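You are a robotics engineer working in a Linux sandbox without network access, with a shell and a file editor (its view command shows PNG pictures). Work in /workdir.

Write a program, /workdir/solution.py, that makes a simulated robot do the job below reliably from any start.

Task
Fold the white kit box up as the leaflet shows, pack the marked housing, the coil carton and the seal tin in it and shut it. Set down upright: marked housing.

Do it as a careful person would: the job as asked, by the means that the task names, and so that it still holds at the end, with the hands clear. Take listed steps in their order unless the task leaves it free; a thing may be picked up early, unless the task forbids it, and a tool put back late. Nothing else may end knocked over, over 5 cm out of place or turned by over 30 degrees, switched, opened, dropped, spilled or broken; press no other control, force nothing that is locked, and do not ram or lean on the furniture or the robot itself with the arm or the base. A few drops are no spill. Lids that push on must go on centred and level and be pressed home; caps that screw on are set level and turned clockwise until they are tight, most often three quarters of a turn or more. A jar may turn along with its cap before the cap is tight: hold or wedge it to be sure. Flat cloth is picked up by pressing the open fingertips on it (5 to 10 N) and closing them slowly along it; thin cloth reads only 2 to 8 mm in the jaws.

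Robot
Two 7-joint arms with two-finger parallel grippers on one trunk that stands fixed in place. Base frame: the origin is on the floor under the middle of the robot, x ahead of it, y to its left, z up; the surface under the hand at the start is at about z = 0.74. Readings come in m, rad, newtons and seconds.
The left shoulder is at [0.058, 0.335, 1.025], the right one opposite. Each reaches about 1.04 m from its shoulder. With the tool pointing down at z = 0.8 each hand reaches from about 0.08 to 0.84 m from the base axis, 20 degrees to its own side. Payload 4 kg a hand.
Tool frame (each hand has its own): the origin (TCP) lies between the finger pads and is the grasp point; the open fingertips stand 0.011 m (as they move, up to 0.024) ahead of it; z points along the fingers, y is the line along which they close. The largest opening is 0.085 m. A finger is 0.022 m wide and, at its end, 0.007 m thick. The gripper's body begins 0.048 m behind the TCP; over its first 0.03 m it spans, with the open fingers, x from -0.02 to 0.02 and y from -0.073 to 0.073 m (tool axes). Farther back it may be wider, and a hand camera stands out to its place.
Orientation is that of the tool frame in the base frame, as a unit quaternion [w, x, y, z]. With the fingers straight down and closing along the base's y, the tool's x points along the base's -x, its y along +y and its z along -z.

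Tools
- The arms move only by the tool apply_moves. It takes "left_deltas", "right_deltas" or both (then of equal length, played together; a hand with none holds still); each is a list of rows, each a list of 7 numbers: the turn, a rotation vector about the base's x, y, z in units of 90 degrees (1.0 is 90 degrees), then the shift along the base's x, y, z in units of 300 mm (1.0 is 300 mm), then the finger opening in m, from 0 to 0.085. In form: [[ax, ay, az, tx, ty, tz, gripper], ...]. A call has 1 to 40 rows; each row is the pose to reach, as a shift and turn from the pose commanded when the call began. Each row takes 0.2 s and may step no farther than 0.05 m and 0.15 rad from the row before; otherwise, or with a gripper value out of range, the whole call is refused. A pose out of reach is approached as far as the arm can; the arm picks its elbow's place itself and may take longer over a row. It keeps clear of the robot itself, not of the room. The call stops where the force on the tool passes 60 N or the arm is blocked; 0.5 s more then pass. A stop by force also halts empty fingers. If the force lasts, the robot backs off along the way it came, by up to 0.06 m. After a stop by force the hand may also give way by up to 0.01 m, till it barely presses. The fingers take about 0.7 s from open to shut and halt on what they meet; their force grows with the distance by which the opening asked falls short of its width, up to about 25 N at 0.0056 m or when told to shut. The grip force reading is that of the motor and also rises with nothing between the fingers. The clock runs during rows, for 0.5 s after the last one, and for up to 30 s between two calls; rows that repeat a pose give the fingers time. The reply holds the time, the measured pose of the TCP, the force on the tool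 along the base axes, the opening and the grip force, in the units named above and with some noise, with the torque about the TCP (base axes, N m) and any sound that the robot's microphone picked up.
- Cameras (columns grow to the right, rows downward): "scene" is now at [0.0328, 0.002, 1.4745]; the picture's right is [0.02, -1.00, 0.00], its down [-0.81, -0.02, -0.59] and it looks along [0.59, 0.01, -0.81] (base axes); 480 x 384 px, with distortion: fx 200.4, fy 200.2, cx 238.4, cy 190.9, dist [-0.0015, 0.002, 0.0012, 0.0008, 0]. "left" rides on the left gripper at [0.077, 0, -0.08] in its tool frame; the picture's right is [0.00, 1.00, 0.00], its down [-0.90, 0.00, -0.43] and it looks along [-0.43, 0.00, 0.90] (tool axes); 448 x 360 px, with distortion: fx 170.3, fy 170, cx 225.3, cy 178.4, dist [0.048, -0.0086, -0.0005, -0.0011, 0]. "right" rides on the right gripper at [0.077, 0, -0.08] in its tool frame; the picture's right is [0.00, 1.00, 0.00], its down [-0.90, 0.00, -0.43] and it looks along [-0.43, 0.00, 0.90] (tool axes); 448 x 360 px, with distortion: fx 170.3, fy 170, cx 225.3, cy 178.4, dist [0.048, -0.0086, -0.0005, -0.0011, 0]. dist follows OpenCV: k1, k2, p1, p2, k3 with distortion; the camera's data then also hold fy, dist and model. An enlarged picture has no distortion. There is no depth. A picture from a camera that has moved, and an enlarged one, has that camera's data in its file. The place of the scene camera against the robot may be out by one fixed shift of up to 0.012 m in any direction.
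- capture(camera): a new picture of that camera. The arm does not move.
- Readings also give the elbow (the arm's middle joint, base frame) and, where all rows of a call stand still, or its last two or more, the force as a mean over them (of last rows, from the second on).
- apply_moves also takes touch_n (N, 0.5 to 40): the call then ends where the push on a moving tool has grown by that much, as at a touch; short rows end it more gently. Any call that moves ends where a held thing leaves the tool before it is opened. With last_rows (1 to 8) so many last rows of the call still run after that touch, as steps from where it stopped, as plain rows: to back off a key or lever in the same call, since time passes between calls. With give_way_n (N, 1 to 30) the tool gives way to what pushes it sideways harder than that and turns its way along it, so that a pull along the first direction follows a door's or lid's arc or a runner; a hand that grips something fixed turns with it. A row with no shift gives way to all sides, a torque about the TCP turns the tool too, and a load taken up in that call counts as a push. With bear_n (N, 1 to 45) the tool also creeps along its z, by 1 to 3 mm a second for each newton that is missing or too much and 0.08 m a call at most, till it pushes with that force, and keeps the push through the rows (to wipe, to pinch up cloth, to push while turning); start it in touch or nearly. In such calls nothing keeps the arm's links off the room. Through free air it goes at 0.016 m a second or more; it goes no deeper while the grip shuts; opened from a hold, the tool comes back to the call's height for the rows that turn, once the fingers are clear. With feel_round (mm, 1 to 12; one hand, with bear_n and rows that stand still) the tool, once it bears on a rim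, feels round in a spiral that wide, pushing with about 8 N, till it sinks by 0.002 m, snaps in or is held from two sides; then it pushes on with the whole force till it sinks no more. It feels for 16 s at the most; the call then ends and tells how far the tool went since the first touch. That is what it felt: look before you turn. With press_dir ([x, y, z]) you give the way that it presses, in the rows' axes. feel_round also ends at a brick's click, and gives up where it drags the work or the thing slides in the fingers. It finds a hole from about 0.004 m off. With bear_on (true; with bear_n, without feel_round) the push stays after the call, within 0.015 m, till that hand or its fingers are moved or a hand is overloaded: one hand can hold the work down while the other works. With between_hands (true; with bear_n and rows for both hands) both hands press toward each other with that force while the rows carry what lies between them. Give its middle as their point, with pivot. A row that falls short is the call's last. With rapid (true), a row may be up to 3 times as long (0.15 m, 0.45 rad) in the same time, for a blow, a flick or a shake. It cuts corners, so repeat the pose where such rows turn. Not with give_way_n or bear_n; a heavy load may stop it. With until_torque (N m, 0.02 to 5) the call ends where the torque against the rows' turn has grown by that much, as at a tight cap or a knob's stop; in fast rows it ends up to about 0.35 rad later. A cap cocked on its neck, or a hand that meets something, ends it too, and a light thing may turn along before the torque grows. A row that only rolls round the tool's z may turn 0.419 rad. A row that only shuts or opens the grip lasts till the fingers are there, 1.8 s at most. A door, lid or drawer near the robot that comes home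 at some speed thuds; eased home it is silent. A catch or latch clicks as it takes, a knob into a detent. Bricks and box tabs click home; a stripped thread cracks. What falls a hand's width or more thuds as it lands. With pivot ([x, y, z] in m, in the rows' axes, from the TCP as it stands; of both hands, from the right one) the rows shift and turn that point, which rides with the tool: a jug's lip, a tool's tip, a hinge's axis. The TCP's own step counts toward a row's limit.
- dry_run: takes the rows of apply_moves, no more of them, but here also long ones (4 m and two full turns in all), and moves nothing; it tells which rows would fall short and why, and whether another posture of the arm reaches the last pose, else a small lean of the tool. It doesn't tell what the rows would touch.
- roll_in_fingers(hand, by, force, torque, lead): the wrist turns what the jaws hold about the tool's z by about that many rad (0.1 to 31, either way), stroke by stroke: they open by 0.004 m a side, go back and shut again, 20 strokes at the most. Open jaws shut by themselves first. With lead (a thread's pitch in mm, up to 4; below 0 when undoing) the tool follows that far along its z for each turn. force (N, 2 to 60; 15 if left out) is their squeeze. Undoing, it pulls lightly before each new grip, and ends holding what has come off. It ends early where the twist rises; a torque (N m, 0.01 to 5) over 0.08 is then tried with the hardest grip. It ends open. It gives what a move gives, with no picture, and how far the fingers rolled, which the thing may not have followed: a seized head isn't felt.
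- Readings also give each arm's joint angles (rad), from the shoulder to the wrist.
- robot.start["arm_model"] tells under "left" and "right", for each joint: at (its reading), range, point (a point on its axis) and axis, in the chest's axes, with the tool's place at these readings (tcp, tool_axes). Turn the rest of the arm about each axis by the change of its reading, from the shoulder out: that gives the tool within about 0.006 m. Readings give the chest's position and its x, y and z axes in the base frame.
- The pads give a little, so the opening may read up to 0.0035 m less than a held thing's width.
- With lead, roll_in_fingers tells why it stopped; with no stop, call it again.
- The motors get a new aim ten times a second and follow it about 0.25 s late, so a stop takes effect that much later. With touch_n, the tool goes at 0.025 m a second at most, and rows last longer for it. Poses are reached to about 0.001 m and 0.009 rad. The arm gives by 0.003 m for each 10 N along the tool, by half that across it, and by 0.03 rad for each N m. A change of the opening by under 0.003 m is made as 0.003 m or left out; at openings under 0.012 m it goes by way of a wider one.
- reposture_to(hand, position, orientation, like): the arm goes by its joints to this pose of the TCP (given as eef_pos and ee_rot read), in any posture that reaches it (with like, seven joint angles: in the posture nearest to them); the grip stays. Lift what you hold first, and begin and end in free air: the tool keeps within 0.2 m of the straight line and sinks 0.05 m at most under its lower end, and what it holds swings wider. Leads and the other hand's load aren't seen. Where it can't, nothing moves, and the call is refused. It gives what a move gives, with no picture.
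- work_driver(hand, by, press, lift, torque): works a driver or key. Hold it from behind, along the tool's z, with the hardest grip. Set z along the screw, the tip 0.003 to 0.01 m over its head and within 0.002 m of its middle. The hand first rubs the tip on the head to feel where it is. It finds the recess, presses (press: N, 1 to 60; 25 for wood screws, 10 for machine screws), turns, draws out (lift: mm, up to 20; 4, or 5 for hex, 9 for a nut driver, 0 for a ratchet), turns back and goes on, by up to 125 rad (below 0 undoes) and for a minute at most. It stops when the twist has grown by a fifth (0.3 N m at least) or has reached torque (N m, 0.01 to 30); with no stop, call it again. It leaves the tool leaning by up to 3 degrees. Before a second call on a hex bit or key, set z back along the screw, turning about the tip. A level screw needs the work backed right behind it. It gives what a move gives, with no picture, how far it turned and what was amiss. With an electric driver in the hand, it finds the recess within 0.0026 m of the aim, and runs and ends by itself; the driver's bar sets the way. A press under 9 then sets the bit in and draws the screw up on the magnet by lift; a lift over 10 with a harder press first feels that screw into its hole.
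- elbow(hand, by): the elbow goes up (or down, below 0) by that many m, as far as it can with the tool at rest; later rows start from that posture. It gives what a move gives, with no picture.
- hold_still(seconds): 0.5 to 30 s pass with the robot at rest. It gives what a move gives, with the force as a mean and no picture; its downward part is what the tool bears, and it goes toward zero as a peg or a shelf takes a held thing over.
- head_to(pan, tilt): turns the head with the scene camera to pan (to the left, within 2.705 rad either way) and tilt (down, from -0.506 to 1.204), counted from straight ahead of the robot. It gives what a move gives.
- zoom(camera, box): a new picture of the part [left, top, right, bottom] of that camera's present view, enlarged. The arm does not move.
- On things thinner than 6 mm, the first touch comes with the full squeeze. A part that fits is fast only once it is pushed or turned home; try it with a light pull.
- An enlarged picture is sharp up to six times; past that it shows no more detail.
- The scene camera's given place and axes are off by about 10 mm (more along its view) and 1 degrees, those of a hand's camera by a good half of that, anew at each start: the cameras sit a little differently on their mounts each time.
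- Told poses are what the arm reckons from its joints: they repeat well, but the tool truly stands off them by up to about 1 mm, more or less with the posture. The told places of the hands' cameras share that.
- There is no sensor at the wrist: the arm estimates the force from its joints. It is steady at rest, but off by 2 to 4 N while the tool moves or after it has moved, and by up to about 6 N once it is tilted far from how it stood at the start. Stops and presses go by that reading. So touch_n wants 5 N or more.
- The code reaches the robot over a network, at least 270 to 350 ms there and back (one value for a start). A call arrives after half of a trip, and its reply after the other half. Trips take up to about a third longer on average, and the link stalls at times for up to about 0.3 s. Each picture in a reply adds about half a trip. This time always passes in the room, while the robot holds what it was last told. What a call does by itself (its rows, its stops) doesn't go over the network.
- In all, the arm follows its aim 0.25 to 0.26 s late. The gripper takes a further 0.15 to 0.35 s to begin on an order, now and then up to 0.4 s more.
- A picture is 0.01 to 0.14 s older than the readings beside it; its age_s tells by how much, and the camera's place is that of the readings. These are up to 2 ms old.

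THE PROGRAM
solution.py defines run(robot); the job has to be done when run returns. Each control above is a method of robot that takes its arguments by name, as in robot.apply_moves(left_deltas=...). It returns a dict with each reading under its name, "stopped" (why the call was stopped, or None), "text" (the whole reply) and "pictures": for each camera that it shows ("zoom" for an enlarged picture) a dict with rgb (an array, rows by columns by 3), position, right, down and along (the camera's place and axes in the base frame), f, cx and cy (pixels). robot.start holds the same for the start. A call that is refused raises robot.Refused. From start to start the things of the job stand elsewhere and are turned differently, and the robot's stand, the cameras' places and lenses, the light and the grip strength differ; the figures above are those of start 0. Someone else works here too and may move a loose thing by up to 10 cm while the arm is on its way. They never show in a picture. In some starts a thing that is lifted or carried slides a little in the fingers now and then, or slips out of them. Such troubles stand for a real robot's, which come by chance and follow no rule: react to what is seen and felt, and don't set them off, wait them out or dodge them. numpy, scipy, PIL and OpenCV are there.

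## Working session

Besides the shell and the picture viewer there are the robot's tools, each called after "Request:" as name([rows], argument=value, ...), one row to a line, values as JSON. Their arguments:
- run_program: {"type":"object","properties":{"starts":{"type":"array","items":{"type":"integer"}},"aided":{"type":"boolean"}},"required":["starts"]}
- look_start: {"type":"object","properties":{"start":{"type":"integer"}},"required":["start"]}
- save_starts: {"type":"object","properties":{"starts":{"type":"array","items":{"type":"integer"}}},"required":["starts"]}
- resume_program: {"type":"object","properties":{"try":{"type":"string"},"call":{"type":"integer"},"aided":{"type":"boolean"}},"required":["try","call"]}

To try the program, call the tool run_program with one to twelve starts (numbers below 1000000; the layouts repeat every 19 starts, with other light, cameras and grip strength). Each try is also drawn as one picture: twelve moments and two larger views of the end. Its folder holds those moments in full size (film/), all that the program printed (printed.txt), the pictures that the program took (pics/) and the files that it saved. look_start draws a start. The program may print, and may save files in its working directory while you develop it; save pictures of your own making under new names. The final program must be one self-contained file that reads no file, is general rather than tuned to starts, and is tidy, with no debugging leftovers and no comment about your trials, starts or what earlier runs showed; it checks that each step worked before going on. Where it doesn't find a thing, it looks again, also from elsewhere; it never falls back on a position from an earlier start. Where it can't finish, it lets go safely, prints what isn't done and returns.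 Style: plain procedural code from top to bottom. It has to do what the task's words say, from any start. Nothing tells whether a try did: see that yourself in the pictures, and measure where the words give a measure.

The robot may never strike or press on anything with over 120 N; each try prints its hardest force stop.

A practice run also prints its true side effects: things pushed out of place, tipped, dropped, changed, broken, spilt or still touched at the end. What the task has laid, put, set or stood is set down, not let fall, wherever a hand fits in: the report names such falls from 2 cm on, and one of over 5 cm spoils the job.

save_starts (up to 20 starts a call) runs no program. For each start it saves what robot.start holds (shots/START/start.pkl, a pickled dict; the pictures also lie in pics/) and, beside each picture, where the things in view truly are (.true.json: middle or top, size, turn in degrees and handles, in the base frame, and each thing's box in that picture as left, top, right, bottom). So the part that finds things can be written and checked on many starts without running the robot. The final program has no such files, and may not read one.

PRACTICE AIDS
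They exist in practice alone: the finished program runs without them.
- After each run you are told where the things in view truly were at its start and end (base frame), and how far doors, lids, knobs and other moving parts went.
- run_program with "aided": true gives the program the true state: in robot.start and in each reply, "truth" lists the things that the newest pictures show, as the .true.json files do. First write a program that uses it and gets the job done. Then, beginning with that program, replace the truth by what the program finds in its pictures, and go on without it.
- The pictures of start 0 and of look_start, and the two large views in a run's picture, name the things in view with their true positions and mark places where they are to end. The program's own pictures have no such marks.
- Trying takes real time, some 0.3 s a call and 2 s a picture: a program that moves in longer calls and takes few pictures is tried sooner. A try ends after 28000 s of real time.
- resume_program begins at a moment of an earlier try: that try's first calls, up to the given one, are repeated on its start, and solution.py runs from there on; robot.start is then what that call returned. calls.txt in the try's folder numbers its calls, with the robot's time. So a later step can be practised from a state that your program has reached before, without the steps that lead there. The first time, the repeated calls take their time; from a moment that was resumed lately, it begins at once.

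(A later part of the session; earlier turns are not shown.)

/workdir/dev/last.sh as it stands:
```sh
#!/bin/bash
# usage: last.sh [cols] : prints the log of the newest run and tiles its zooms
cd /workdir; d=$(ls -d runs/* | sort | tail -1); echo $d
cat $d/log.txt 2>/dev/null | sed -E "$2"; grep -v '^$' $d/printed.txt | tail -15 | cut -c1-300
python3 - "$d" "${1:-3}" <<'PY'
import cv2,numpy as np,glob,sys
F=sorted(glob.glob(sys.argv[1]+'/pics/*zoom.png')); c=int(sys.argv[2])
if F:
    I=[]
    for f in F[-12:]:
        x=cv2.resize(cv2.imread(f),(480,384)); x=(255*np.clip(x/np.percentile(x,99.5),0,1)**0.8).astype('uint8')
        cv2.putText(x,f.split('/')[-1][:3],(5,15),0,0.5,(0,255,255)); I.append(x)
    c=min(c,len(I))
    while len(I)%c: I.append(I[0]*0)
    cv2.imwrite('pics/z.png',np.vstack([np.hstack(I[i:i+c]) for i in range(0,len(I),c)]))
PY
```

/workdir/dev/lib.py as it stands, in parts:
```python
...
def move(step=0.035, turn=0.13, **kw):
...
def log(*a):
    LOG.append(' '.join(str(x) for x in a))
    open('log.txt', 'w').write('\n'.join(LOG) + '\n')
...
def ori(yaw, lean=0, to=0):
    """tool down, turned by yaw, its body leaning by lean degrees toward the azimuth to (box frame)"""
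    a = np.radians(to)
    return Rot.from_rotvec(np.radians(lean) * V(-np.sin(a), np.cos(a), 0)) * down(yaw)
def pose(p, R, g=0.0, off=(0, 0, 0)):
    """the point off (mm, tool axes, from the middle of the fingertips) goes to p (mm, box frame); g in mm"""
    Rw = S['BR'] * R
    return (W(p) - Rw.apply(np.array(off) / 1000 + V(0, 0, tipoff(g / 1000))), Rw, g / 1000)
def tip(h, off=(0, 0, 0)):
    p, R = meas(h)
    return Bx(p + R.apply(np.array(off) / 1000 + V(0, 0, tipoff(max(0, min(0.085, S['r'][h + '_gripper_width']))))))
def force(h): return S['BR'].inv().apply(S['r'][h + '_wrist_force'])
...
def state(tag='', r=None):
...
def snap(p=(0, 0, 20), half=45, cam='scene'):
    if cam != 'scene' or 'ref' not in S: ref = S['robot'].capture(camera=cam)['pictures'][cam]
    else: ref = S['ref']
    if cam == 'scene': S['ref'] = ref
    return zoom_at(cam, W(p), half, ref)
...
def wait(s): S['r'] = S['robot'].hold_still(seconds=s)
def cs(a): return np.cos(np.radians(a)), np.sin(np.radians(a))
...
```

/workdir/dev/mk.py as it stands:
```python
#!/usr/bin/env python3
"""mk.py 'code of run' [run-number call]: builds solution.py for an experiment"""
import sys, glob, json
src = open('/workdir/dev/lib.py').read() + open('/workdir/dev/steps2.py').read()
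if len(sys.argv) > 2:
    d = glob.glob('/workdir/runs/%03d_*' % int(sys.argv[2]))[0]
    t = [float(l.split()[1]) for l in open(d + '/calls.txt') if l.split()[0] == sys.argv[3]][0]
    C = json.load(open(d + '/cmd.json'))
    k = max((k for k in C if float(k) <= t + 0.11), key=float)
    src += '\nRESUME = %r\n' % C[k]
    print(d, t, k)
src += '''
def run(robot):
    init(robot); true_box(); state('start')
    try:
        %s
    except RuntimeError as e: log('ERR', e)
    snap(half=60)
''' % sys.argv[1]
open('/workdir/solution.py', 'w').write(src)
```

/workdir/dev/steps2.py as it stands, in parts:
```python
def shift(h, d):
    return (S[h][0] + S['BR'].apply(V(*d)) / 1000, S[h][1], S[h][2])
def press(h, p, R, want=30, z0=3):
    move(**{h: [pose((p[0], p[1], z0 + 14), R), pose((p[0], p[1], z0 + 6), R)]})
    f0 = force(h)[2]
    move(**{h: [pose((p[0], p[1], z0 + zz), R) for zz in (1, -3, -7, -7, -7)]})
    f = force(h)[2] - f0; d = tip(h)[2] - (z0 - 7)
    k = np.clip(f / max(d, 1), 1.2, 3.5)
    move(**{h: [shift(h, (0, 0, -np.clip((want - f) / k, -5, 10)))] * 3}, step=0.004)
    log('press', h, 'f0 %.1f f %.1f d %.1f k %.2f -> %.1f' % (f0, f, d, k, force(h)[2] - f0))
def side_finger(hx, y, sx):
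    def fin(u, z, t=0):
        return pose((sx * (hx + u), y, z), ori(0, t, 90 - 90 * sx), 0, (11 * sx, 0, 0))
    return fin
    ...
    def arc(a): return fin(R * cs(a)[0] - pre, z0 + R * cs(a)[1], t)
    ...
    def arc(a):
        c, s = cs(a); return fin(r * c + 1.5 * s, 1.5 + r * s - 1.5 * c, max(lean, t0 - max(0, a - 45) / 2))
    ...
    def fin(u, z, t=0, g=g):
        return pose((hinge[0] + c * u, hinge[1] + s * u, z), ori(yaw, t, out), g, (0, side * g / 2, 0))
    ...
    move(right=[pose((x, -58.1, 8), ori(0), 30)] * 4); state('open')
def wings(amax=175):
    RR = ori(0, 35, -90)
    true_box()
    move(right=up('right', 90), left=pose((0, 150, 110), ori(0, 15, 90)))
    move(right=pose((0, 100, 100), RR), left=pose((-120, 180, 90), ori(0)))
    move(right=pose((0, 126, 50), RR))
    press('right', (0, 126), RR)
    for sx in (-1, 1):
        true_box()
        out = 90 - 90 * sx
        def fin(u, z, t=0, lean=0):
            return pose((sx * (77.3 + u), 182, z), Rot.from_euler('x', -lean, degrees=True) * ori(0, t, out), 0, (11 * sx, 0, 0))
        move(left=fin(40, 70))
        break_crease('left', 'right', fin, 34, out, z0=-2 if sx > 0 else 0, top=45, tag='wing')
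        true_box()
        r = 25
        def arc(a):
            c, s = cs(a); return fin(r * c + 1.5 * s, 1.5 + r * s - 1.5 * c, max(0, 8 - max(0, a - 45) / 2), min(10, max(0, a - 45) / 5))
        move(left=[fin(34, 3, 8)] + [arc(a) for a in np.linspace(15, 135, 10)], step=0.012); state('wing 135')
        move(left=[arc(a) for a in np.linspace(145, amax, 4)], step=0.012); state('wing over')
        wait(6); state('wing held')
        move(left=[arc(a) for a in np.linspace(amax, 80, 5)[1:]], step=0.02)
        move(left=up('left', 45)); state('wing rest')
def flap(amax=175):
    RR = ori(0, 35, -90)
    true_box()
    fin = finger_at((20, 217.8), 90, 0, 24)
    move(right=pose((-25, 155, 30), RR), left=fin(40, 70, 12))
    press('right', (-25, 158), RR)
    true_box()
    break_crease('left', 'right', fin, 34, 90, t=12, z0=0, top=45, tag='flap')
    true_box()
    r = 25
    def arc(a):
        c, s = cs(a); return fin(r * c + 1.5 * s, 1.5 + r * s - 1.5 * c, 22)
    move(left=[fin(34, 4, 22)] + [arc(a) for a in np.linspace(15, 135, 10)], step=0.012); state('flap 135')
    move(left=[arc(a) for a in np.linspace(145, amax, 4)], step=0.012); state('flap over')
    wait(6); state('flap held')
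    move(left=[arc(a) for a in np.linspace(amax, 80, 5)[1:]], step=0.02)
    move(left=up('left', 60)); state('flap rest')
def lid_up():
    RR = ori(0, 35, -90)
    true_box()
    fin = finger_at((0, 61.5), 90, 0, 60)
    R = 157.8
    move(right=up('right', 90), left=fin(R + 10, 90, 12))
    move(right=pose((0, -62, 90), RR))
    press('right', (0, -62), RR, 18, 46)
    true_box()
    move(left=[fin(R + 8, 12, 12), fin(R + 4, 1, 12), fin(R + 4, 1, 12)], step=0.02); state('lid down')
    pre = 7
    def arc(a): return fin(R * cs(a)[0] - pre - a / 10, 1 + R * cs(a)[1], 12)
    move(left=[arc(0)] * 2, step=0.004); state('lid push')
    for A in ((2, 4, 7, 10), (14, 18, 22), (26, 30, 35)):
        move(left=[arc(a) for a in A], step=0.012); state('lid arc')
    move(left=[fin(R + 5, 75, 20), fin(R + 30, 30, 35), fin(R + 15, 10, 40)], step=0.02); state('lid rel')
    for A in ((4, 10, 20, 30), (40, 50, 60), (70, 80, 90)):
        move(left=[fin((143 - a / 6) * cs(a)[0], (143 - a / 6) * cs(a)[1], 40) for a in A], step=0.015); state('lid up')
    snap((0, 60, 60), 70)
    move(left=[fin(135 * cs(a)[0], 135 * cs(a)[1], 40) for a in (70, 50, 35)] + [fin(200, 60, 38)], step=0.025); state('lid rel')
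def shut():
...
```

```bash
cd /workdir && dev/last.sh 2 's/ (F|T|I|LFe|RFe|Ls|Rs)=[0-9]+//g'
```

```text
runs/028_start12
start | t270 LBe=88 RBe=88 Fl=102 Lw=102 Rw=102 box 0,0,2 -7 | L 20.4,212.2,30.4 F1,-1,0 g24.0 R -19.0,155.4,4.2 F1,-1,19 g0.0 
press right f0 -0.1 f 14.9 d 8.4 k 1.77 -> 17.0
lid down | t281 Fl=102 Lw=102 Rw=102 box 0,0,1 -6 | L -0.1,193.5,8.7 F1,-0,2 g60.1 R 1.7,-56.7,47.2 F0,-3,17 g0.0 
lid push | t282 Fl=102 Lw=102 Rw=102 box 0,0,1 -6 | L 0.3,188.3,8.4 F1,8,4 g61.6 R 1.7,-56.7,47.2 F-0,-3,17 g0.0 
lid arc | t284 B=5 Lid=7 Fl=102 Lw=102 Rw=102 box 0,0,1 -6 | L 0.2,185.4,35.4 F2,7,0 g61.6 R 1.8,-56.8,47.2 F0,-4,17 g0.0 
lid arc | t285 B=10 Lid=16 Fl=102 Lw=102 Rw=102 box 0,0,1 -6 | L 0.3,174.7,67.1 F-1,7,3 g61.6 R 1.9,-56.9,47.2 F0,-4,17 g0.0 
lid arc | t287 B=12 Lid=34 Fl=102 Lw=102 Rw=102 box 0,0,1 -6 | L 0.3,152.8,98.0 F0,3,2 g60.5 R 1.9,-57.0,47.2 F0,-4,17 g0.0 
lid rel | t289 Lid=8 Fl=102 Lw=102 Rw=102 box 1,0,1 -6 | L 0.8,211.5,29.5 F1,0,1 g60.1 R 2.1,-56.7,47.3 F0,-3,17 g0.0 
lid up | t292 B=11 Lid=27 Fl=102 Lw=102 Rw=102 box 1,0,2 -6 tilt1 | L 0.5,158.0,88.8 F1,0,-2 g60.1 R 2.0,-57.5,47.4 F1,-4,17 g0.0 
lid up | t294 B=36 Lid=34 Fl=102 Lw=102 Rw=102 box 1,0,2 -6 tilt1 | L -0.1,105.3,135.0 F1,2,0 g60.5 R 2.0,-57.2,47.4 F1,-3,17 g0.0 
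lid up | t296 B=68 Lid=33 Fl=102 Lw=102 Rw=102 box 1,0,2 -6 | L -0.3,39.0,147.6 F0,0,1 g60.1 R 2.1,-56.8,47.4 F1,-3,17 g0.0 
lid rel | t300 RBe=88 Lid=10 Fl=82 Lw=102 Rw=102 box 1,0,1 -6 | L 0.6,236.9,78.9 F1,-1,1 g60.1 R 2.2,-56.7,47.3 F2,-2,17 g0.0 
roll 110 | t303 B=12 Lid=9 Fl=105 Lw=102 Rw=102 box 0,0,1 -6 | L 0.0,196.1,39.7 F1,-1,2 g60.1 R 1.2,-57.0,47.3 F1,-3,17 g0.0 
roll 70 | t304 B=20 Lid=10 Fl=102 Lw=102 Rw=102 box 0,0,1 -6 | L -0.3,155.5,39.9 F1,-1,1 g60.1 R 1.2,-57.0,47.3 F1,-3,16 g0.0 
roll 40 | t306 LBe=88 RBe=88 B=3 Lid=42 Fl=106 Lw=102 Rw=102 box 0,0,1 -6 | L 0.6,130.4,43.6 F-1,8,5 g60.7 R 1.3,-57.0,47.3 F2,-3,17 g0.0 
roll 20 | t307 LBe=88 RBe=88 Lid=55 Fl=126 Lw=102 Rw=102 box 0,0,1 -6 | L 1.0,115.4,52.5 F-4,17,20 g62.0 R 1.3,-57.1,47.3 F2,-3,17 g0.0 
roll 5 | t308 LBe=88 RBe=88 Lid=61 Fl=150 Lw=102 Rw=102 box 1,-4,1 -7 | L 2.7,101.7,56.6 F-3,19,29 g62.7 R 2.4,-59.4,47.6 F1,-7,18 g0.0 
roll -10 | t310 LBe=88 RBe=88 Lid=67 Fl=150 Lw=102 Rw=102 box 1,-4,1 -7 | L 3.0,93.6,60.1 F-6,26,34 g64.5 R 2.4,-59.5,47.5 F1,-7,18 g0.0 
narrow | t312 LBe=88 RBe=88 Lid=66 Fl=152 Lw=102 Rw=102 box 3,-9,1 -6 | L 3.8,89.9,58.5 F-2,27,18 g61.2 R 3.5,-62.4,47.6 F2,-11,20 g0.0 
upright | t314 LBe=87 RBe=88 B=11 Lid=26 Fl=164 Lw=102 Rw=102 box -1,-88,7 -7 tilt4 | L 0.3,45.2,51.4 F2,1,-0 g52.8 R 0.3,-58.9,37.7 F1,0,0 g0.0 
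down 30 | t317 LBe=87 RBe=88 B=15 Lid=31 Fl=107 Lw=102 Rw=102 box 0,-93,2 -6 | L 0.2,41.6,46.6 F1,-0,1 g48.4 R 0.3,-58.9,37.6 F2,1,1 g0.0 
down 24 | t318 LBe=87 RBe=88 B=15 Lid=32 Fl=112 Lw=102 Rw=102 box 1,-98,2 -6 | L 0.7,40.7,43.5 F0,-1,2 g48.0 R 0.3,-58.6,37.7 F2,0,0 g0.0 
down 18 | t319 LBe=87 RBe=88 B=15 Lid=33 Fl=118 Lw=102 Rw=102 box 1,-103,2 -6 | L 0.3,39.1,40.4 F0,-1,-1 g48.0 R 0.3,-58.9,37.7 F2,-1,1 g0.0 
down 14 | t320 LBe=87 RBe=88 B=15 Lid=33 Fl=121 Lw=102 Rw=102 box 1,-108,2 -6 | L 0.7,39.5,38.1 F0,0,0 g48.0 R 0.3,-58.8,37.7 F2,-1,1 g0.0 
down 12 | t321 LBe=87 RBe=88 B=14 Lid=33 Fl=124 Lw=102 Rw=102 box 1,-112,2 -6 | L 0.6,38.9,35.1 F1,-1,1 g47.5 R 0.3,-58.8,37.6 F2,-1,1 g0.0 
off | t324 B=15 Lid=33 Fl=91 Lw=102 Rw=102 box 0,-34,16 -6 tilt13 | L 0.1,71.8,102.0 F1,-0,0 g48.0 R 0.3,-58.9,37.6 F1,-1,0 g0.0 
later | t328 B=15 Lid=33 Fl=91 Lw=102 Rw=102 box 0,-34,16 -6 tilt13 | L 0.2,71.6,101.7 F1,-0,0 g48.0 R 0.3,-58.9,37.7 F1,-1,0 g0.0 
```

View /workdir/pics/z.png

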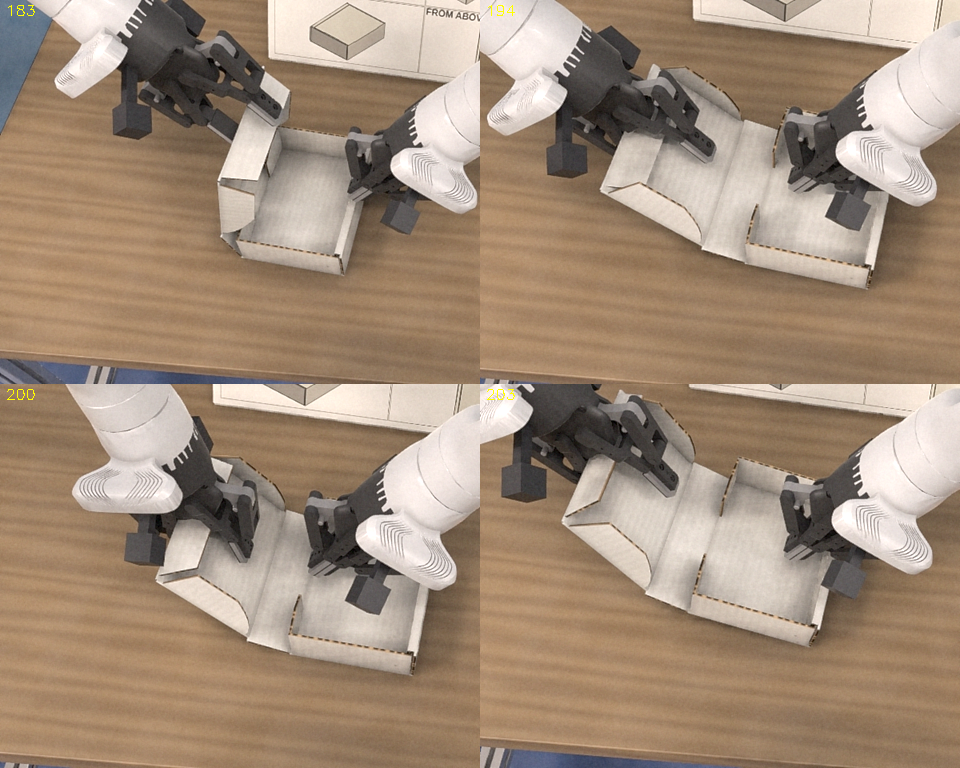

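```bash
cd /workdir && python3 - <<'E'
s=open('dev/steps2.py').read()
s=s.replace("fin(R * cs(a)[0] - pre - a / 10, 1 + R * cs(a)[1], 12)","fin(R * cs(a)[0] - pre - a / 5, 1 + R * cs(a)[1] - a / 8, 12)")
s=s.replace("((2, 4, 7, 10), (14, 18, 22), (26, 30, 35))","((2, 4, 7, 10, 14, 18, 22), (26, 30, 35), (40, 45))")
s=s.replace("[fin(R + 5, 75, 20), fin(R + 30, 30, 35), fin(R + 15, 10, 40)]","[fin(R - 20, 85, 20), fin(R + 20, 70, 30), fin(R + 25, 20, 40), fin(R + 10, 10, 40)]")
s=s.replace("(70, 80, 90)):","(70, 80, 90, 100)):")
s=s.replace("""    snap((0, 60, 60), 70)
    move(left=[fin(135 * cs(a)[0], 135 * cs(a)[1], 40) for a in (70, 50, 35)] + [fin(200, 60, 38)], step=0.025); state('lid rel')""","""    wait(3)
    move(left=[fin(r * cs(a)[0], r * cs(a)[1], 40) for r, a in ((130, 80), (135, 62), (160, 52), (205, 48))] + [fin(200, 50, 38)], step=0.025); state('lid rel')
    snap((0, 60, 60), 70)""")
open('dev/steps2.py','w').write(s)
E
dev/mk.py 'lid_up(); shut()' 27 127
```

```text
/workdir/runs/027_start12 269.8 269.8
```

Request:
resume_program(try="027_start12", call=127, aided=true)

```text
start 12: the program ran to its end; ended at 331 s after 36 calls; force stops 0; side effects: kit box front is still touched; kit box roll is still touched; kit box back is still touched; kit box lid is still touched; picture: runs/029_start12/film.png
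truly, at the start (base frame, m): white kit box middle [0.454, 0.152, 0.741], turned -3.0 degrees; marked housing middle [0.461, -0.198, 0.756], turned 101.0 degrees; white kit box inside top [0.454, 0.153, 0.743], turned -3.0 degrees; coil carton middle [0.374, -0.121, 0.755], turned 73.0 degrees; seal tin middle [0.57, -0.194, 0.75], turned -49.0 degrees; white kit box right side middle [0.557, 0.147, 0.741], turned to 0.0 degrees (shut 90.0, open 0.0); white kit box right front ear middle [0.553, 0.062, 0.741], turned to -0.0 degrees (shut 90.0, open 0.0); white kit box front wall middle [0.45, 0.069, 0.741], turned to -0.0 degrees (shut 90.0, open 0.0); white kit box right back ear middle [0.561, 0.229, 0.741], turned to 0.0 degrees (shut 90.0, open 0.0); white kit box wall top middle [0.449, 0.044, 0.741], turned to -0.0 degrees (shut 90.0, open 0.0); white kit box back wall middle [0.458, 0.235, 0.741], turned to -0.0 degrees (shut 90.0, open 0.0); white kit box inner wall middle [0.448, 0.019, 0.741], turned to 0.0 degrees (shut 90.0, open 0.0); white kit box left side middle [0.351, 0.157, 0.741], turned to 0.0 degrees (shut 90.0, open 0.0); leaflet middle [0.769, 0.034, 0.873], turned -96.0 degrees; white kit box right lid wing middle [0.555, 0.311, 0.741], turned to 0.0 degrees (shut 90.0, open 0.0); white kit box left front ear middle [0.347, 0.072, 0.741], turned to -0.0 degrees (shut 90.0, open 0.0)
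truly, at the end (base frame, m): white kit box middle [0.457, 0.163, 0.743], turned -6.0 degrees; marked housing middle [0.461, -0.198, 0.756], turned 101.0 degrees; white kit box inside top [0.457, 0.164, 0.745], turned -6.0 degrees; coil carton middle [0.374, -0.121, 0.755], turned 73.0 degrees; seal tin middle [0.57, -0.194, 0.75], turned -49.0 degrees; white kit box wall top middle [0.45, 0.104, 0.785], turned to 81.1 degrees (shut 90.0, open 0.0); white kit box lid flap middle [0.451, 0.117, 0.822], turned to 101.7 degrees (shut 90.0, open 0.0); white kit box lid middle [0.458, 0.172, 0.814], turned to 61.4 degrees (shut 90.0, open 0.0); white kit box front wall middle [0.45, 0.101, 0.763], turned to 90.1 degrees (shut 90.0, open 0.0); white kit box inner wall middle [0.45, 0.108, 0.764], turned to 97.8 degrees (shut 90.0, open 0.0); white kit box back wall middle [0.463, 0.223, 0.767], turned to 90.5 degrees (shut 90.0, open 0.0); white kit box left front ear middle [0.396, 0.11, 0.763], turned to 89.6 degrees (shut 90.0, open 0.0); white kit box left back ear middle [0.406, 0.226, 0.767], turned to 89.9 degrees (shut 90.0, open 0.0); white kit box right back ear middle [0.52, 0.214, 0.767], turned to 89.9 degrees (shut 90.0, open 0.0); white kit box left lid wing middle [0.383, 0.171, 0.801], turned to 101.6 degrees (shut 90.0, open 0.0); white kit box right lid wing middle [0.53, 0.154, 0.801], turned to 101.8 degrees (shut 90.0, open 0.0)
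truly, parts that move: white kit box right side turns from 90 (shut) to 0 (open) degrees: 0 at the start, 0 to 88.7 on the way, 88.7 at the end; white kit box right front ear turns from 90 (shut) to 0 (open) degrees: -0 at the start, -0 to -0 on the way, -0 at the end; white kit box front wall turns from 90 (shut) to 0 (open) degrees: -0 at the start, -0 to 90.6 on the way, 90.1 at the end; white kit box right back ear turns from 90 (shut) to 0 (open) degrees: 0 at the start, 0 to 106.2 on the way, 89.9 at the end; white kit box wall top turns from 90 (shut) to 0 (open) degrees: -0 at the start, -0 to 81.5 on the way, 81.1 at the end; white kit box back wall turns from 90 (shut) to 0 (open) degrees: -0 at the start, -0.1 to 90.6 on the way, 90.5 at the end; white kit box inner wall turns from 90 (shut) to 0 (open) degrees: 0 at the start, 0 to 97.8 on the way, 97.8 at the end; white kit box left side turns from 90 (shut) to 0 (open) degrees: 0 at the start, 0 to 88.7 on the way, 88.7 at the end
```

```bash
cd /workdir && dev/last.sh 2 's/ (F|T|I|LFe|RFe|Ls|Rs)=[0-9]+//g'
```

```text
runs/029_start12
start | t270 LBe=88 RBe=88 Fl=102 Lw=102 Rw=102 box 0,0,2 -7 | L 20.4,212.2,30.4 F1,-1,0 g24.0 R -19.0,155.4,4.2 F1,-1,19 g0.0 
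press right f0 0.0 f 13.4 d 7.5 k 1.78 -> 18.0
lid down | t281 Fl=102 Lw=102 Rw=102 box 0,0,1 -6 | L 0.1,193.3,8.6 F0,-0,4 g60.5 R 0.5,-59.7,46.5 F1,-5,18 g0.0 
lid push | t282 Fl=102 Lw=102 Rw=102 box 0,0,1 -6 | L 0.3,188.3,8.5 F2,8,4 g61.6 R 0.5,-59.8,46.5 F1,-5,18 g0.0 
lid arc | t285 B=3 Lid=26 Fl=103 Lw=102 Rw=102 box 0,0,1 -6 | L 0.0,173.0,64.8 F-1,9,3 g62.0 R 0.5,-60.0,46.5 F1,-5,18 g0.0 
lid arc | t286 B=3 Lid=45 Fl=103 Lw=102 Rw=102 box 0,0,1 -6 | L -0.0,149.5,94.5 F0,4,2 g60.7 R 0.5,-60.1,46.5 F1,-5,18 g0.0 
lid arc | t288 B=8 Lid=54 Fl=102 Lw=102 Rw=102 box 0,0,1 -6 | L 0.0,128.2,113.9 F-0,2,1 g60.5 R 0.6,-59.9,46.5 F1,-5,18 g0.0 
lid rel | t291 Lid=16 Fl=136 Lw=102 Rw=102 box 0,0,1 -6 | L 0.4,206.3,29.5 F-0,-1,1 g60.1 R 0.6,-60.1,46.3 F1,-5,18 g0.0 
lid up | t293 B=6 Lid=35 Fl=102 Lw=102 Rw=102 box 0,0,1 -6 | L -0.4,158.2,88.5 F0,1,-1 g60.1 R 0.6,-60.2,46.3 F1,-5,18 g0.0 
lid up | t295 B=20 Lid=55 Fl=102 Lw=102 Rw=102 box 0,0,2 -6 tilt1 | L 0.1,105.1,134.3 F2,1,-0 g60.5 R 0.8,-60.7,46.1 F1,-6,17 g0.0 
lid up | t297 B=52 Lid=67 Fl=102 Lw=102 Rw=102 box 0,0,1 -6 | L 0.2,16.9,143.5 F1,2,1 g60.1 R 1.1,-60.6,45.6 F1,-4,16 g0.0 
lid rel | t305 RBe=88 Lid=35 Fl=102 Lw=102 Rw=102 box 0,0,1 -6 | L -0.3,237.4,68.3 F1,-1,1 g60.1 R 1.2,-60.4,45.5 F1,-4,16 g0.0 
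roll 110 | t307 B=25 Lid=35 Fl=102 Lw=102 Rw=102 box 0,1,1 -6 | L 0.3,195.3,39.8 F1,0,1 g60.1 R 1.2,-60.2,45.5 F1,-4,16 g0.0 
roll 70 | t309 B=30 Lid=40 Fl=102 Lw=102 Rw=102 box 0,1,1 -6 | L 0.3,154.8,40.1 F-0,0,0 g60.1 R 1.2,-60.2,45.5 F1,-3,16 g0.0 
roll 40 | t310 LBe=88 RBe=88 B=40 Lid=52 Fl=102 Lw=102 Rw=102 box 0,1,1 -6 | L 0.0,125.4,41.7 F1,1,1 g60.1 R 1.2,-60.1,45.5 F1,-3,16 g0.0 
roll 20 | t312 LBe=88 RBe=88 B=51 Lid=63 Fl=102 Lw=102 Rw=102 box 0,1,1 -6 | L 0.2,106.1,44.6 F1,2,1 g60.1 R 1.2,-60.1,45.5 F2,-4,16 g0.0 
roll 5 | t313 LBe=88 RBe=96 B=62 Lid=65 Fl=102 Lw=102 Rw=102 box 0,1,1 -6 | L 0.2,91.0,46.3 F1,4,3 g60.5 R 1.2,-60.1,45.5 F1,-3,16 g0.0 
roll -10 | t315 LBe=88 RBe=106 B=65 Lid=64 Fl=102 Lw=102 Rw=102 box 1,1,1 -6 | L 0.3,75.3,47.2 F1,1,6 g63.1 R 1.3,-60.1,45.5 F2,-3,16 g0.0 
narrow | t316 LBe=88 RBe=102 B=68 Lid=61 Fl=102 Lw=102 Rw=102 box 1,1,1 -6 | L 0.2,70.4,49.8 F0,2,2 g49.3 R 1.3,-60.1,45.5 F2,-4,16 g0.0 
upright | t318 LBe=90 RBe=90 B=91 Lid=61 Fl=102 Lw=102 Rw=102 box 1,1,2 -6 | L 0.3,45.7,50.8 F0,3,1 g47.5 R 1.3,-60.1,45.5 F2,-3,16 g0.0 
down 30 | t320 LBe=90 RBe=90 B=91 Lid=72 Fl=102 Lw=102 Rw=102 box 1,1,1 -6 | L 0.5,43.7,47.6 F1,5,2 g46.0 R 1.3,-60.1,45.5 F2,-3,15 g0.0 
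down 24 | t321 LBe=90 RBe=90 B=91 Lid=80 Fl=102 Lw=102 Rw=102 box 1,1,1 -6 | L 0.5,42.4,44.6 F1,4,5 g46.4 R 1.2,-60.1,45.4 F2,-4,15 g0.0 
down 18 | t322 LBe=90 RBe=90 B=91 Lid=87 Fl=102 Lw=102 Rw=102 box 1,1,1 -6 | L 0.7,41.5,41.6 F1,3,4 g46.4 R 1.2,-60.1,45.4 F1,-4,16 g0.0 
down 14 | t323 LBe=90 RBe=90 B=91 Lid=90 Fl=102 Lw=102 Rw=102 box 1,1,1 -6 | L 0.9,40.7,40.7 F-0,4,9 g46.9 R 1.2,-60.1,45.4 F2,-4,16 g0.0 
down 12 | t324 LBe=90 RBe=90 B=91 Lid=92 Fl=102 Lw=102 Rw=102 box 1,1,1 -6 | L 0.9,40.6,39.2 F-1,4,9 g47.3 R 1.3,-60.1,45.4 F2,-4,16 g0.0 
   KEY stopped in row 3 (left hand) the held thing left the tool; the commanded pose is now the measured one
off | t326 LBe=90 RBe=90 B=90 Lid=61 Fl=102 Lw=102 Rw=102 box 1,1,4 -6 tilt2 | L -0.6,41.7,60.1 F0,0,-1 g45.5 R 0.8,-62.1,45.8 F1,-2,2 g0.0 stopped in row 3 (left hand): the held thing left the tool; 
later | t330 LBe=90 RBe=90 B=90 Lid=61 Fl=102 Lw=102 Rw=102 box 1,1,3 -6 tilt2 | L -0.4,42.0,59.8 F1,0,-0 g45.5 R 0.9,-61.8,45.9 F1,-1,1 g0.0 
```

View /workdir/pics/z.png

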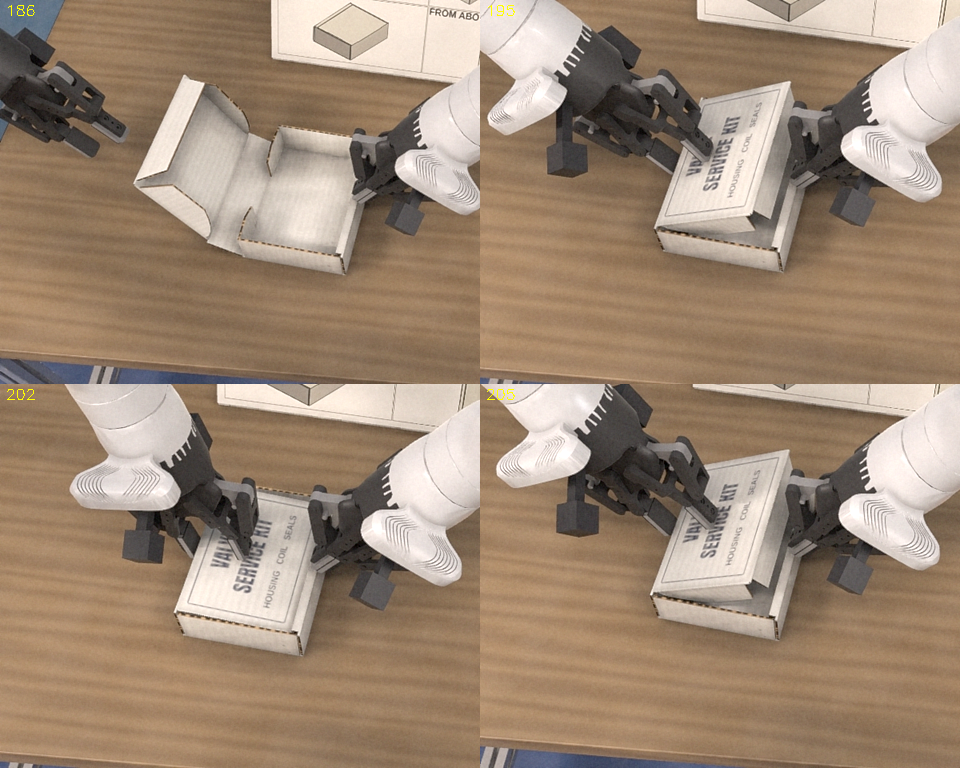

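```bash
cd /workdir && python3 - <<'E'
s=open('dev/steps2.py').read()
a=s.index('def press'); b=s.index('def side_finger')
s=s[:a]+'''def press(h, p, R, want=30, z0=3):
    move(**{h: [pose((p[0], p[1], z0 + 14), R), pose((p[0], p[1], z0 + 6), R)]})
    f0 = force(h)[2]
    move(**{h: [pose((p[0], p[1], z0 + zz), R) for zz in (1, -3, -7, -7)]})
    f = force(h)[2] - f0; d = tip(h)[2] - (z0 - 7)
    k = np.clip(f / max(d, 1), 1.1, 3.5)
    move(**{h: [shift(h, (0, 0, -np.clip((want - f) / k, -5, 17)))] * 2}, step=0.005)
    log('press', h, 'f0 %.1f f %.1f d %.1f k %.2f -> %.1f' % (f0, f, d, k, force(h)[2] - f0))
'''+s[b:]
s=s.replace("""        move(left=[fin(34, 3, 8)] + [arc(a) for a in np.linspace(15, 135, 10)], step=0.012); state('wing 135')
        move(left=[arc(a) for a in np.linspace(145, amax, 4)], step=0.012); state('wing over')
        wait(6); state('wing held')
        move(left=[arc(a) for a in np.linspace(amax, 80, 5)[1:]], step=0.02)""","""        move(left=[fin(34, 3, 8)] + [arc(a) for a in np.linspace(15, amax, 12)], step=0.012); state('wing over')
        wait(dwell); state('wing held')
        move(left=[arc(a) for a in np.linspace(amax, amax * 0.45, 5)[1:]], step=0.02)""").replace("def wings(amax=175)","def wings(amax=175, dwell=6)")
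s=s.replace("""    move(left=[fin(34, 4, 22)] + [arc(a) for a in np.linspace(15, 135, 10)], step=0.012); state('flap 135')
    move(left=[arc(a) for a in np.linspace(145, amax, 4)], step=0.012); state('flap over')
    wait(6); state('flap held')
    move(left=[arc(a) for a in np.linspace(amax, 80, 5)[1:]], step=0.02)""","""    move(left=[fin(34, 4, 22)] + [arc(a) for a in np.linspace(15, amax, 12)], step=0.012); state('flap over')
    wait(dwell); state('flap held')
    move(left=[arc(a) for a in np.linspace(amax, amax * 0.45, 5)[1:]], step=0.02)""").replace("def flap(amax=175)","def flap(amax=175, dwell=6)")
a=s.index("    move(left=[fin(R - 20, 85, 20)")
s=s[:a]+'''    move(left=[fin(R - 20, 85, 20), fin(R + 25, 75, 25), fin(R + 50, 40, 40)], step=0.02); state('lid rel')
    move(left=[back_finger(R + 30, 14)] * 3)
    for A in ((5, 10, 20, 30), (40, 50, 60), (70, 78)):
        move(left=[back_finger((143 - a / 4) * cs(a)[0], (143 - a / 4) * cs(a)[1]) for a in A], step=0.015); state('lid up')
    for u, z in ((32, 90), (38, 55), (42, 22)):
        move(left=[back_finger(u, z)], step=0.012); state('lid down')
    for a in (45, 60, 75, 90):
        move(left=[back_finger(44 * cs(a)[0] + 2, 44 * cs(a)[1] - 2)], step=0.008); state('back %d' % a)
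    snap((0, 30, 60), 60)
def back_finger(u, z, t=40): return pose((0, 61.5 + u, z), ori(0, t, 90), 0, (0, -7, 0))
def shut():
    for u, z in ((0, 49), (-8, 56), (-18, 61), (-28, 61), (-38, 57), (-46, 53), (-52, 50)):
        move(left=[back_finger(u, z, 35)], step=0.006); state('drag %d' % u)
        if u == -28: snap((0, 0, 50), 45)
    snap((0, 0, 50), 45)
    move(left=[back_finger(-65, 46, 35)], step=0.006); state('home')
    wait(8); state('held')
    move(left=[back_finger(-65, 52, 35)], step=0.003); state('eased')
    move(left=[back_finger(-60, 130, 35)], step=0.01); state('off')
    wait(5); state('later')
'''
open('dev/steps2.py','w').write(s)
E
dev/mk.py 'snap((0,150,20)); wings(108, 3); flap(); snap((0,60,20),60); lid_up(); shut()' 26 83
```

```text
/workdir/runs/026_start12 176.1 176.1
```

Request:
resume_program(try="026_start12", call=83, aided=true)

```text
start 12: the program ran to its end; ended at 328 s after 80 calls; force stops 0; side effects: kit box front is still touched; kit box roll is still touched; kit box lid is still touched; picture: runs/030_start12/film.png
truly, at the start (base frame, m): white kit box middle [0.454, 0.152, 0.741], turned -3.0 degrees; marked housing middle [0.461, -0.198, 0.756], turned 101.0 degrees; white kit box inside top [0.454, 0.153, 0.743], turned -3.0 degrees; coil carton middle [0.374, -0.121, 0.755], turned 73.0 degrees; seal tin middle [0.57, -0.194, 0.75], turned -49.0 degrees; white kit box right side middle [0.557, 0.147, 0.741], turned to 0.0 degrees (shut 90.0, open 0.0); white kit box right front ear middle [0.553, 0.062, 0.741], turned to -0.0 degrees (shut 90.0, open 0.0); white kit box front wall middle [0.45, 0.069, 0.741], turned to -0.0 degrees (shut 90.0, open 0.0); white kit box right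 back ear middle [0.561, 0.229, 0.741], turned to 0.0 degrees (shut 90.0, open 0.0); white kit box wall top middle [0.449, 0.044, 0.741], turned to -0.0 degrees (shut 90.0, open 0.0); white kit box back wall middle [0.458, 0.235, 0.741], turned to -0.0 degrees (shut 90.0, open 0.0); white kit box inner wall middle [0.448, 0.019, 0.741], turned to 0.0 degrees (shut 90.0, open 0.0); white kit box left side middle [0.351, 0.157, 0.741], turned to 0.0 degrees (shut 90.0, open 0.0); leaflet middle [0.769, 0.034, 0.873], turned -96.0 degrees; white kit box right lid wing middle [0.555, 0.311, 0.741], turned to 0.0 degrees (shut 90.0, open 0.0); white kit box left front ear middle [0.347, 0.072, 0.741], turned to -0.0 degrees (shut 90.0, open 0.0)
truly, at the end (base frame, m): white kit box middle [0.458, 0.167, 0.741], turned -5.0 degrees; marked housing middle [0.461, -0.198, 0.756], turned 101.0 degrees; white kit box inside top [0.458, 0.169, 0.743], turned -5.0 degrees; coil carton middle [0.374, -0.121, 0.755], turned 73.0 degrees; seal tin middle [0.57, -0.194, 0.75], turned -49.0 degrees; white kit box wall top middle [0.453, 0.11, 0.785], turned to 81.2 degrees (shut 90.0, open 0.0); white kit box lid flap middle [0.457, 0.162, 0.851], turned to 101.8 degrees (shut 90.0, open 0.0); white kit box front wall middle [0.453, 0.106, 0.763], turned to 90.6 degrees (shut 90.0, open 0.0); white kit box inner wall middle [0.453, 0.113, 0.764], turned to 97.7 degrees (shut 90.0, open 0.0); white kit box lid middle [0.461, 0.209, 0.823], turned to 67.2 degrees (shut 90.0, open 0.0); white kit box left front ear middle [0.398, 0.114, 0.763], turned to 90.9 degrees (shut 90.0, open 0.0); white kit box left lid wing middle [0.369, 0.216, 0.825], turned to -2.7 degrees (shut 90.0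, open 0.0); white kit box right lid wing middle [0.554, 0.2, 0.825], turned to -2.6 degrees (shut 90.0, open 0.0); white kit box right side middle [0.54, 0.16, 0.763], turned to 88.9 degrees (shut 90.0, open 0.0); white kit box left side middle [0.376, 0.174, 0.763], turned to 88.9 degrees (shut 90.0, open 0.0); white kit box back wall middle [0.464, 0.238, 0.761], turned to 64.7 degrees (shut 90.0, open 0.0)
truly, parts that move: white kit box right side turns from 90 (shut) to 0 (open) degrees: 0 at the start, 0 to 89.2 on the way, 88.9 at the end; white kit box right front ear turns from 90 (shut) to 0 (open) degrees: -0 at the start, -0 to -0 on the way, -0 at the end; white kit box front wall turns from 90 (shut) to 0 (open) degrees: -0 at the start, -0 to 90.6 on the way, 90.6 at the end; white kit box right back ear turns from 90 (shut) to 0 (open) degrees: 0 at the start, 0 to 101 on the way, 100.9 at the end; white kit box wall top turns from 90 (shut) to 0 (open) degrees: -0 at the start, -0 to 81.6 on the way, 81.2 at the end; white kit box back wall turns from 90 (shut) to 0 (open) degrees: -0 at the start, -0.2 to 90.4 on the way, 64.7 at the end; white kit box inner wall turns from 90 (shut) to 0 (open) degrees: 0 at the start, 0 to 97.7 on the way, 97.7 at the end; white kit box left side turns from 90 (shut) to 0 (open) degrees: 0 at the start, 0 to 88.9 on the way, 88.9 at the end
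```

```bash
cd /workdir && dev/last.sh 3 's/ (F|T|I|LFe|RFe|Ls|Rs)=[0-9]+//g; s/ R -?[0-9].*//'
```

```text
runs/030_start12
start | t176 LBe=88 RBe=88 box 0,0,1 -6 | L 41.2,19.4,90.3 F1,-1,0 g0.0
press right f0 1.3 f 8.2 d 8.6 k 1.10 -> 28.8
wing push | t194 LBe=88 RBe=88 box 0,1,2 -6 | L -121.4,182.8,1.3 F-18,-1,12 g0.0
wing arc | t196 LBe=88 RBe=88 Lw=42 box 1,1,2 -7 | L -109.5,184.6,24.8 F-16,1,8 g0.0
wing rel | t198 LBe=88 RBe=88 Lw=17 box 1,1,2 -7 | L -129.4,182.6,4.3 F1,-2,2 g0.0
wing over | t202 LBe=88 RBe=88 Lw=101 box 0,0,2 -7 | L -83.5,182.5,26.0 F-3,-2,3 g0.0
wing held | t205 LBe=88 RBe=88 Lw=101 box 0,1,2 -7 | L -83.3,182.5,25.9 F-2,-1,3 g0.0
wing rest | t209 LBe=88 RBe=88 Lw=56 box 0,1,2 -7 | L -105.7,181.8,63.3 F1,-2,0 g0.0
wing push | t216 LBe=88 RBe=88 Lw=56 Rw=1 box 0,1,2 -6 | L 121.1,184.3,2.1 F17,1,1 g0.0
wing arc | t218 LBe=88 RBe=88 Lw=56 Rw=60 box 1,1,2 -6 | L 104.4,181.6,25.1 F7,0,4 g0.0
wing rel | t220 LBe=88 RBe=88 Lw=56 Rw=28 box 1,1,2 -6 | L 129.7,181.2,4.2 F1,-2,1 g0.0
wing over | t224 LBe=88 RBe=88 Lw=56 Rw=101 box 0,0,2 -6 | L 84.1,181.9,27.6 F5,-1,2 g0.0
wing held | t228 LBe=88 RBe=88 Lw=56 Rw=102 box 0,0,2 -6 | L 83.8,182.0,27.5 F4,-1,2 g0.0
wing rest | t231 LBe=88 RBe=88 Lw=56 Rw=57 box 0,0,2 -6 | L 106.1,181.8,62.9 F1,-1,-1 g0.0
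press right f0 0.7 f 9.0 d 8.6 k 1.10 -> 27.4
flap push | t242 LBe=88 RBe=88 Lw=56 Rw=57 box 0,0,2 -5 | L 21.1,239.3,4.7 F1,15,5 g26.8
flap arc | t245 LBe=88 RBe=88 Fl=47 Lw=56 Rw=57 box 0,0,2 -5 | L 20.9,227.9,29.7 F-1,12,8 g26.4
flap rel | t247 LBe=88 RBe=88 Fl=16 Lw=56 Rw=57 box 0,0,2 -5 | L 20.4,246.8,6.3 F0,-1,1 g24.0
flap over | t250 LBe=88 RBe=88 Fl=172 Lw=56 Rw=57 box 0,0,2 -5 | L 21.1,183.3,12.7 F0,2,8 g24.0
flap held | t257 LBe=88 RBe=88 Fl=172 Lw=56 Rw=57 box 0,0,2 -5 | L 21.2,183.2,12.7 F0,2,7 g24.0
flap rest | t260 LBe=88 RBe=88 Fl=102 Lw=56 Rw=57 box 0,0,2 -5 | L 20.4,212.8,90.5 F1,0,-0 g24.0
press right f0 -0.3 f 12.1 d 7.5 k 1.60 -> 17.8
lid down | t271 Fl=102 Lw=56 Rw=57 box 0,0,1 -5 | L 0.6,194.3,8.7 F1,1,4 g60.5
lid push | t272 Fl=102 Lw=56 Rw=57 box 0,0,1 -5 | L 0.8,188.7,8.5 F1,10,4 g62.0
lid arc | t275 B=1 Lid=28 Fl=105 Lw=56 Rw=57 box 0,0,1 -5 | L 0.2,172.8,65.1 F-1,7,3 g62.0
lid arc | t276 B=1 Lid=48 Fl=105 Lw=56 Rw=57 box 0,0,1 -5 | L 0.2,149.1,94.4 F-1,4,3 g60.7
lid arc | t278 B=7 Lid=55 Fl=103 Lw=56 Rw=57 box 0,0,1 -5 | L 0.0,127.1,114.4 F1,0,1 g60.5
lid rel | t280 RBe=88 Lid=21 Fl=102 Lw=56 Rw=57 box 0,0,1 -5 | L 0.4,246.1,59.7 F1,0,0 g60.1
lid up | t285 B=7 Lid=38 Fl=102 Lw=56 Rw=57 box 0,1,1 -5 | L 0.5,184.2,64.1 F1,1,-1 g0.0
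lid up | t287 B=19 Lid=58 Fl=102 Lw=56 Rw=57 box 0,1,2 -5 tilt1 | L 0.5,130.6,106.7 F1,1,-1 g0.0
lid up | t288 B=28 Lid=69 Fl=102 Lw=56 Rw=57 box 0,1,2 -5 tilt1 | L 0.4,92.6,116.3 F1,2,0 g0.0
lid down | t290 LBe=87 RBe=88 B=21 Lid=77 Fl=102 Lw=56 Rw=57 box 0,1,1 -5 | L 0.5,98.7,85.9 F1,1,2 g0.0
lid down | t291 LBe=87 RBe=88 B=18 Lid=78 Fl=102 Lw=56 Rw=57 box 0,1,1 -5 | L 0.5,105.1,51.1 F2,2,3 g0.0
lid down | t292 LBe=87 RBe=88 B=9 Lid=84 Fl=102 Lw=56 Rw=57 box 0,1,1 -5 | L 0.5,110.6,18.8 F0,4,4 g0.0
back 45 | t294 LBe=87 RBe=88 B=19 Lid=93 Fl=102 Lw=56 Rw=57 box 0,1,1 -5 | L 0.4,103.5,25.1 F0,7,3 g0.0
back 60 | t295 LBe=87 RBe=88 B=33 Lid=101 Fl=102 Lw=56 Rw=57 box 0,1,1 -5 | L 0.8,95.0,32.5 F1,8,3 g0.0
back 75 | t296 LBe=87 RBe=88 B=46 Lid=98 Fl=102 Lw=48 Rw=48 box 0,1,1 -5 | L 0.7,87.1,39.2 F-2,11,8 g0.0
back 90 | t297 LBe=87 RBe=88 B=62 Lid=90 Fl=102 Lw=38 Rw=38 box 1,1,1 -5 | L 1.1,76.9,44.9 F-4,16,18 g0.0
drag 0 | t299 LBe=88 RBe=88 B=70 Lid=80 Fl=102 Lw=37 Rw=37 box 1,0,1 -5 | L 1.3,70.6,48.2 F-1,8,8 g0.0
drag -8 | t300 LBe=88 RBe=88 B=76 Lid=70 Fl=102 Lw=37 Rw=37 box 1,0,1 -5 | L 1.1,62.8,52.8 F2,7,4 g0.0
drag -18 | t302 LBe=88 RBe=88 B=77 Lid=71 Fl=102 Lw=32 Rw=32 box 1,0,1 -5 | L 0.6,52.4,58.1 F1,6,3 g0.0
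drag -28 | t303 LBe=89 RBe=89 B=79 Lid=78 Fl=102 Lw=20 Rw=20 box 1,0,1 -5 | L 0.9,42.3,58.3 F1,6,6 g0.0
drag -38 | t304 LBe=89 RBe=89 B=80 Lid=88 Fl=102 Lw=4 Rw=4 box 1,0,1 -5 | L 1.0,31.1,55.4 F2,4,6 g0.0
drag -46 | t306 LBe=89 RBe=89 B=81 Lid=94 Fl=102 Lw=-11 Rw=-11 box 1,0,1 -5 | L 1.6,23.8,51.9 F1,6,8 g0.0
drag -52 | t307 LBe=90 RBe=90 B=82 Lid=94 Fl=102 Lw=-15 Rw=-15 box 1,0,1 -5 | L 1.5,18.4,50.4 F0,6,10 g0.0
home | t309 LBe=93 RBe=93 B=84 Lid=95 Fl=102 Rw=-22 box 1,0,1 -5 | L 2.3,5.4,48.3 F1,7,13 g0.0
held | t318 LBe=101 RBe=101 B=90 Lid=90 Fl=102 box 1,1,1 -5 | L 1.6,1.4,48.1 F1,0,13 g0.0
eased | t319 LBe=101 RBe=101 B=90 Lid=89 Fl=102 Lw=-18 box 1,1,1 -5 | L 1.0,1.7,49.3 F2,0,3 g0.0
off | t321 B=65 Lid=67 Fl=102 Lw=-3 Rw=-3 box 1,1,1 -5 | L 0.8,7.5,126.9 F1,-1,1 g0.0
later | t327 B=65 Lid=67 Fl=102 Lw=-3 Rw=-3 box 1,1,1 -5 | L 0.5,7.4,126.3 F1,-0,0 g0.0
```

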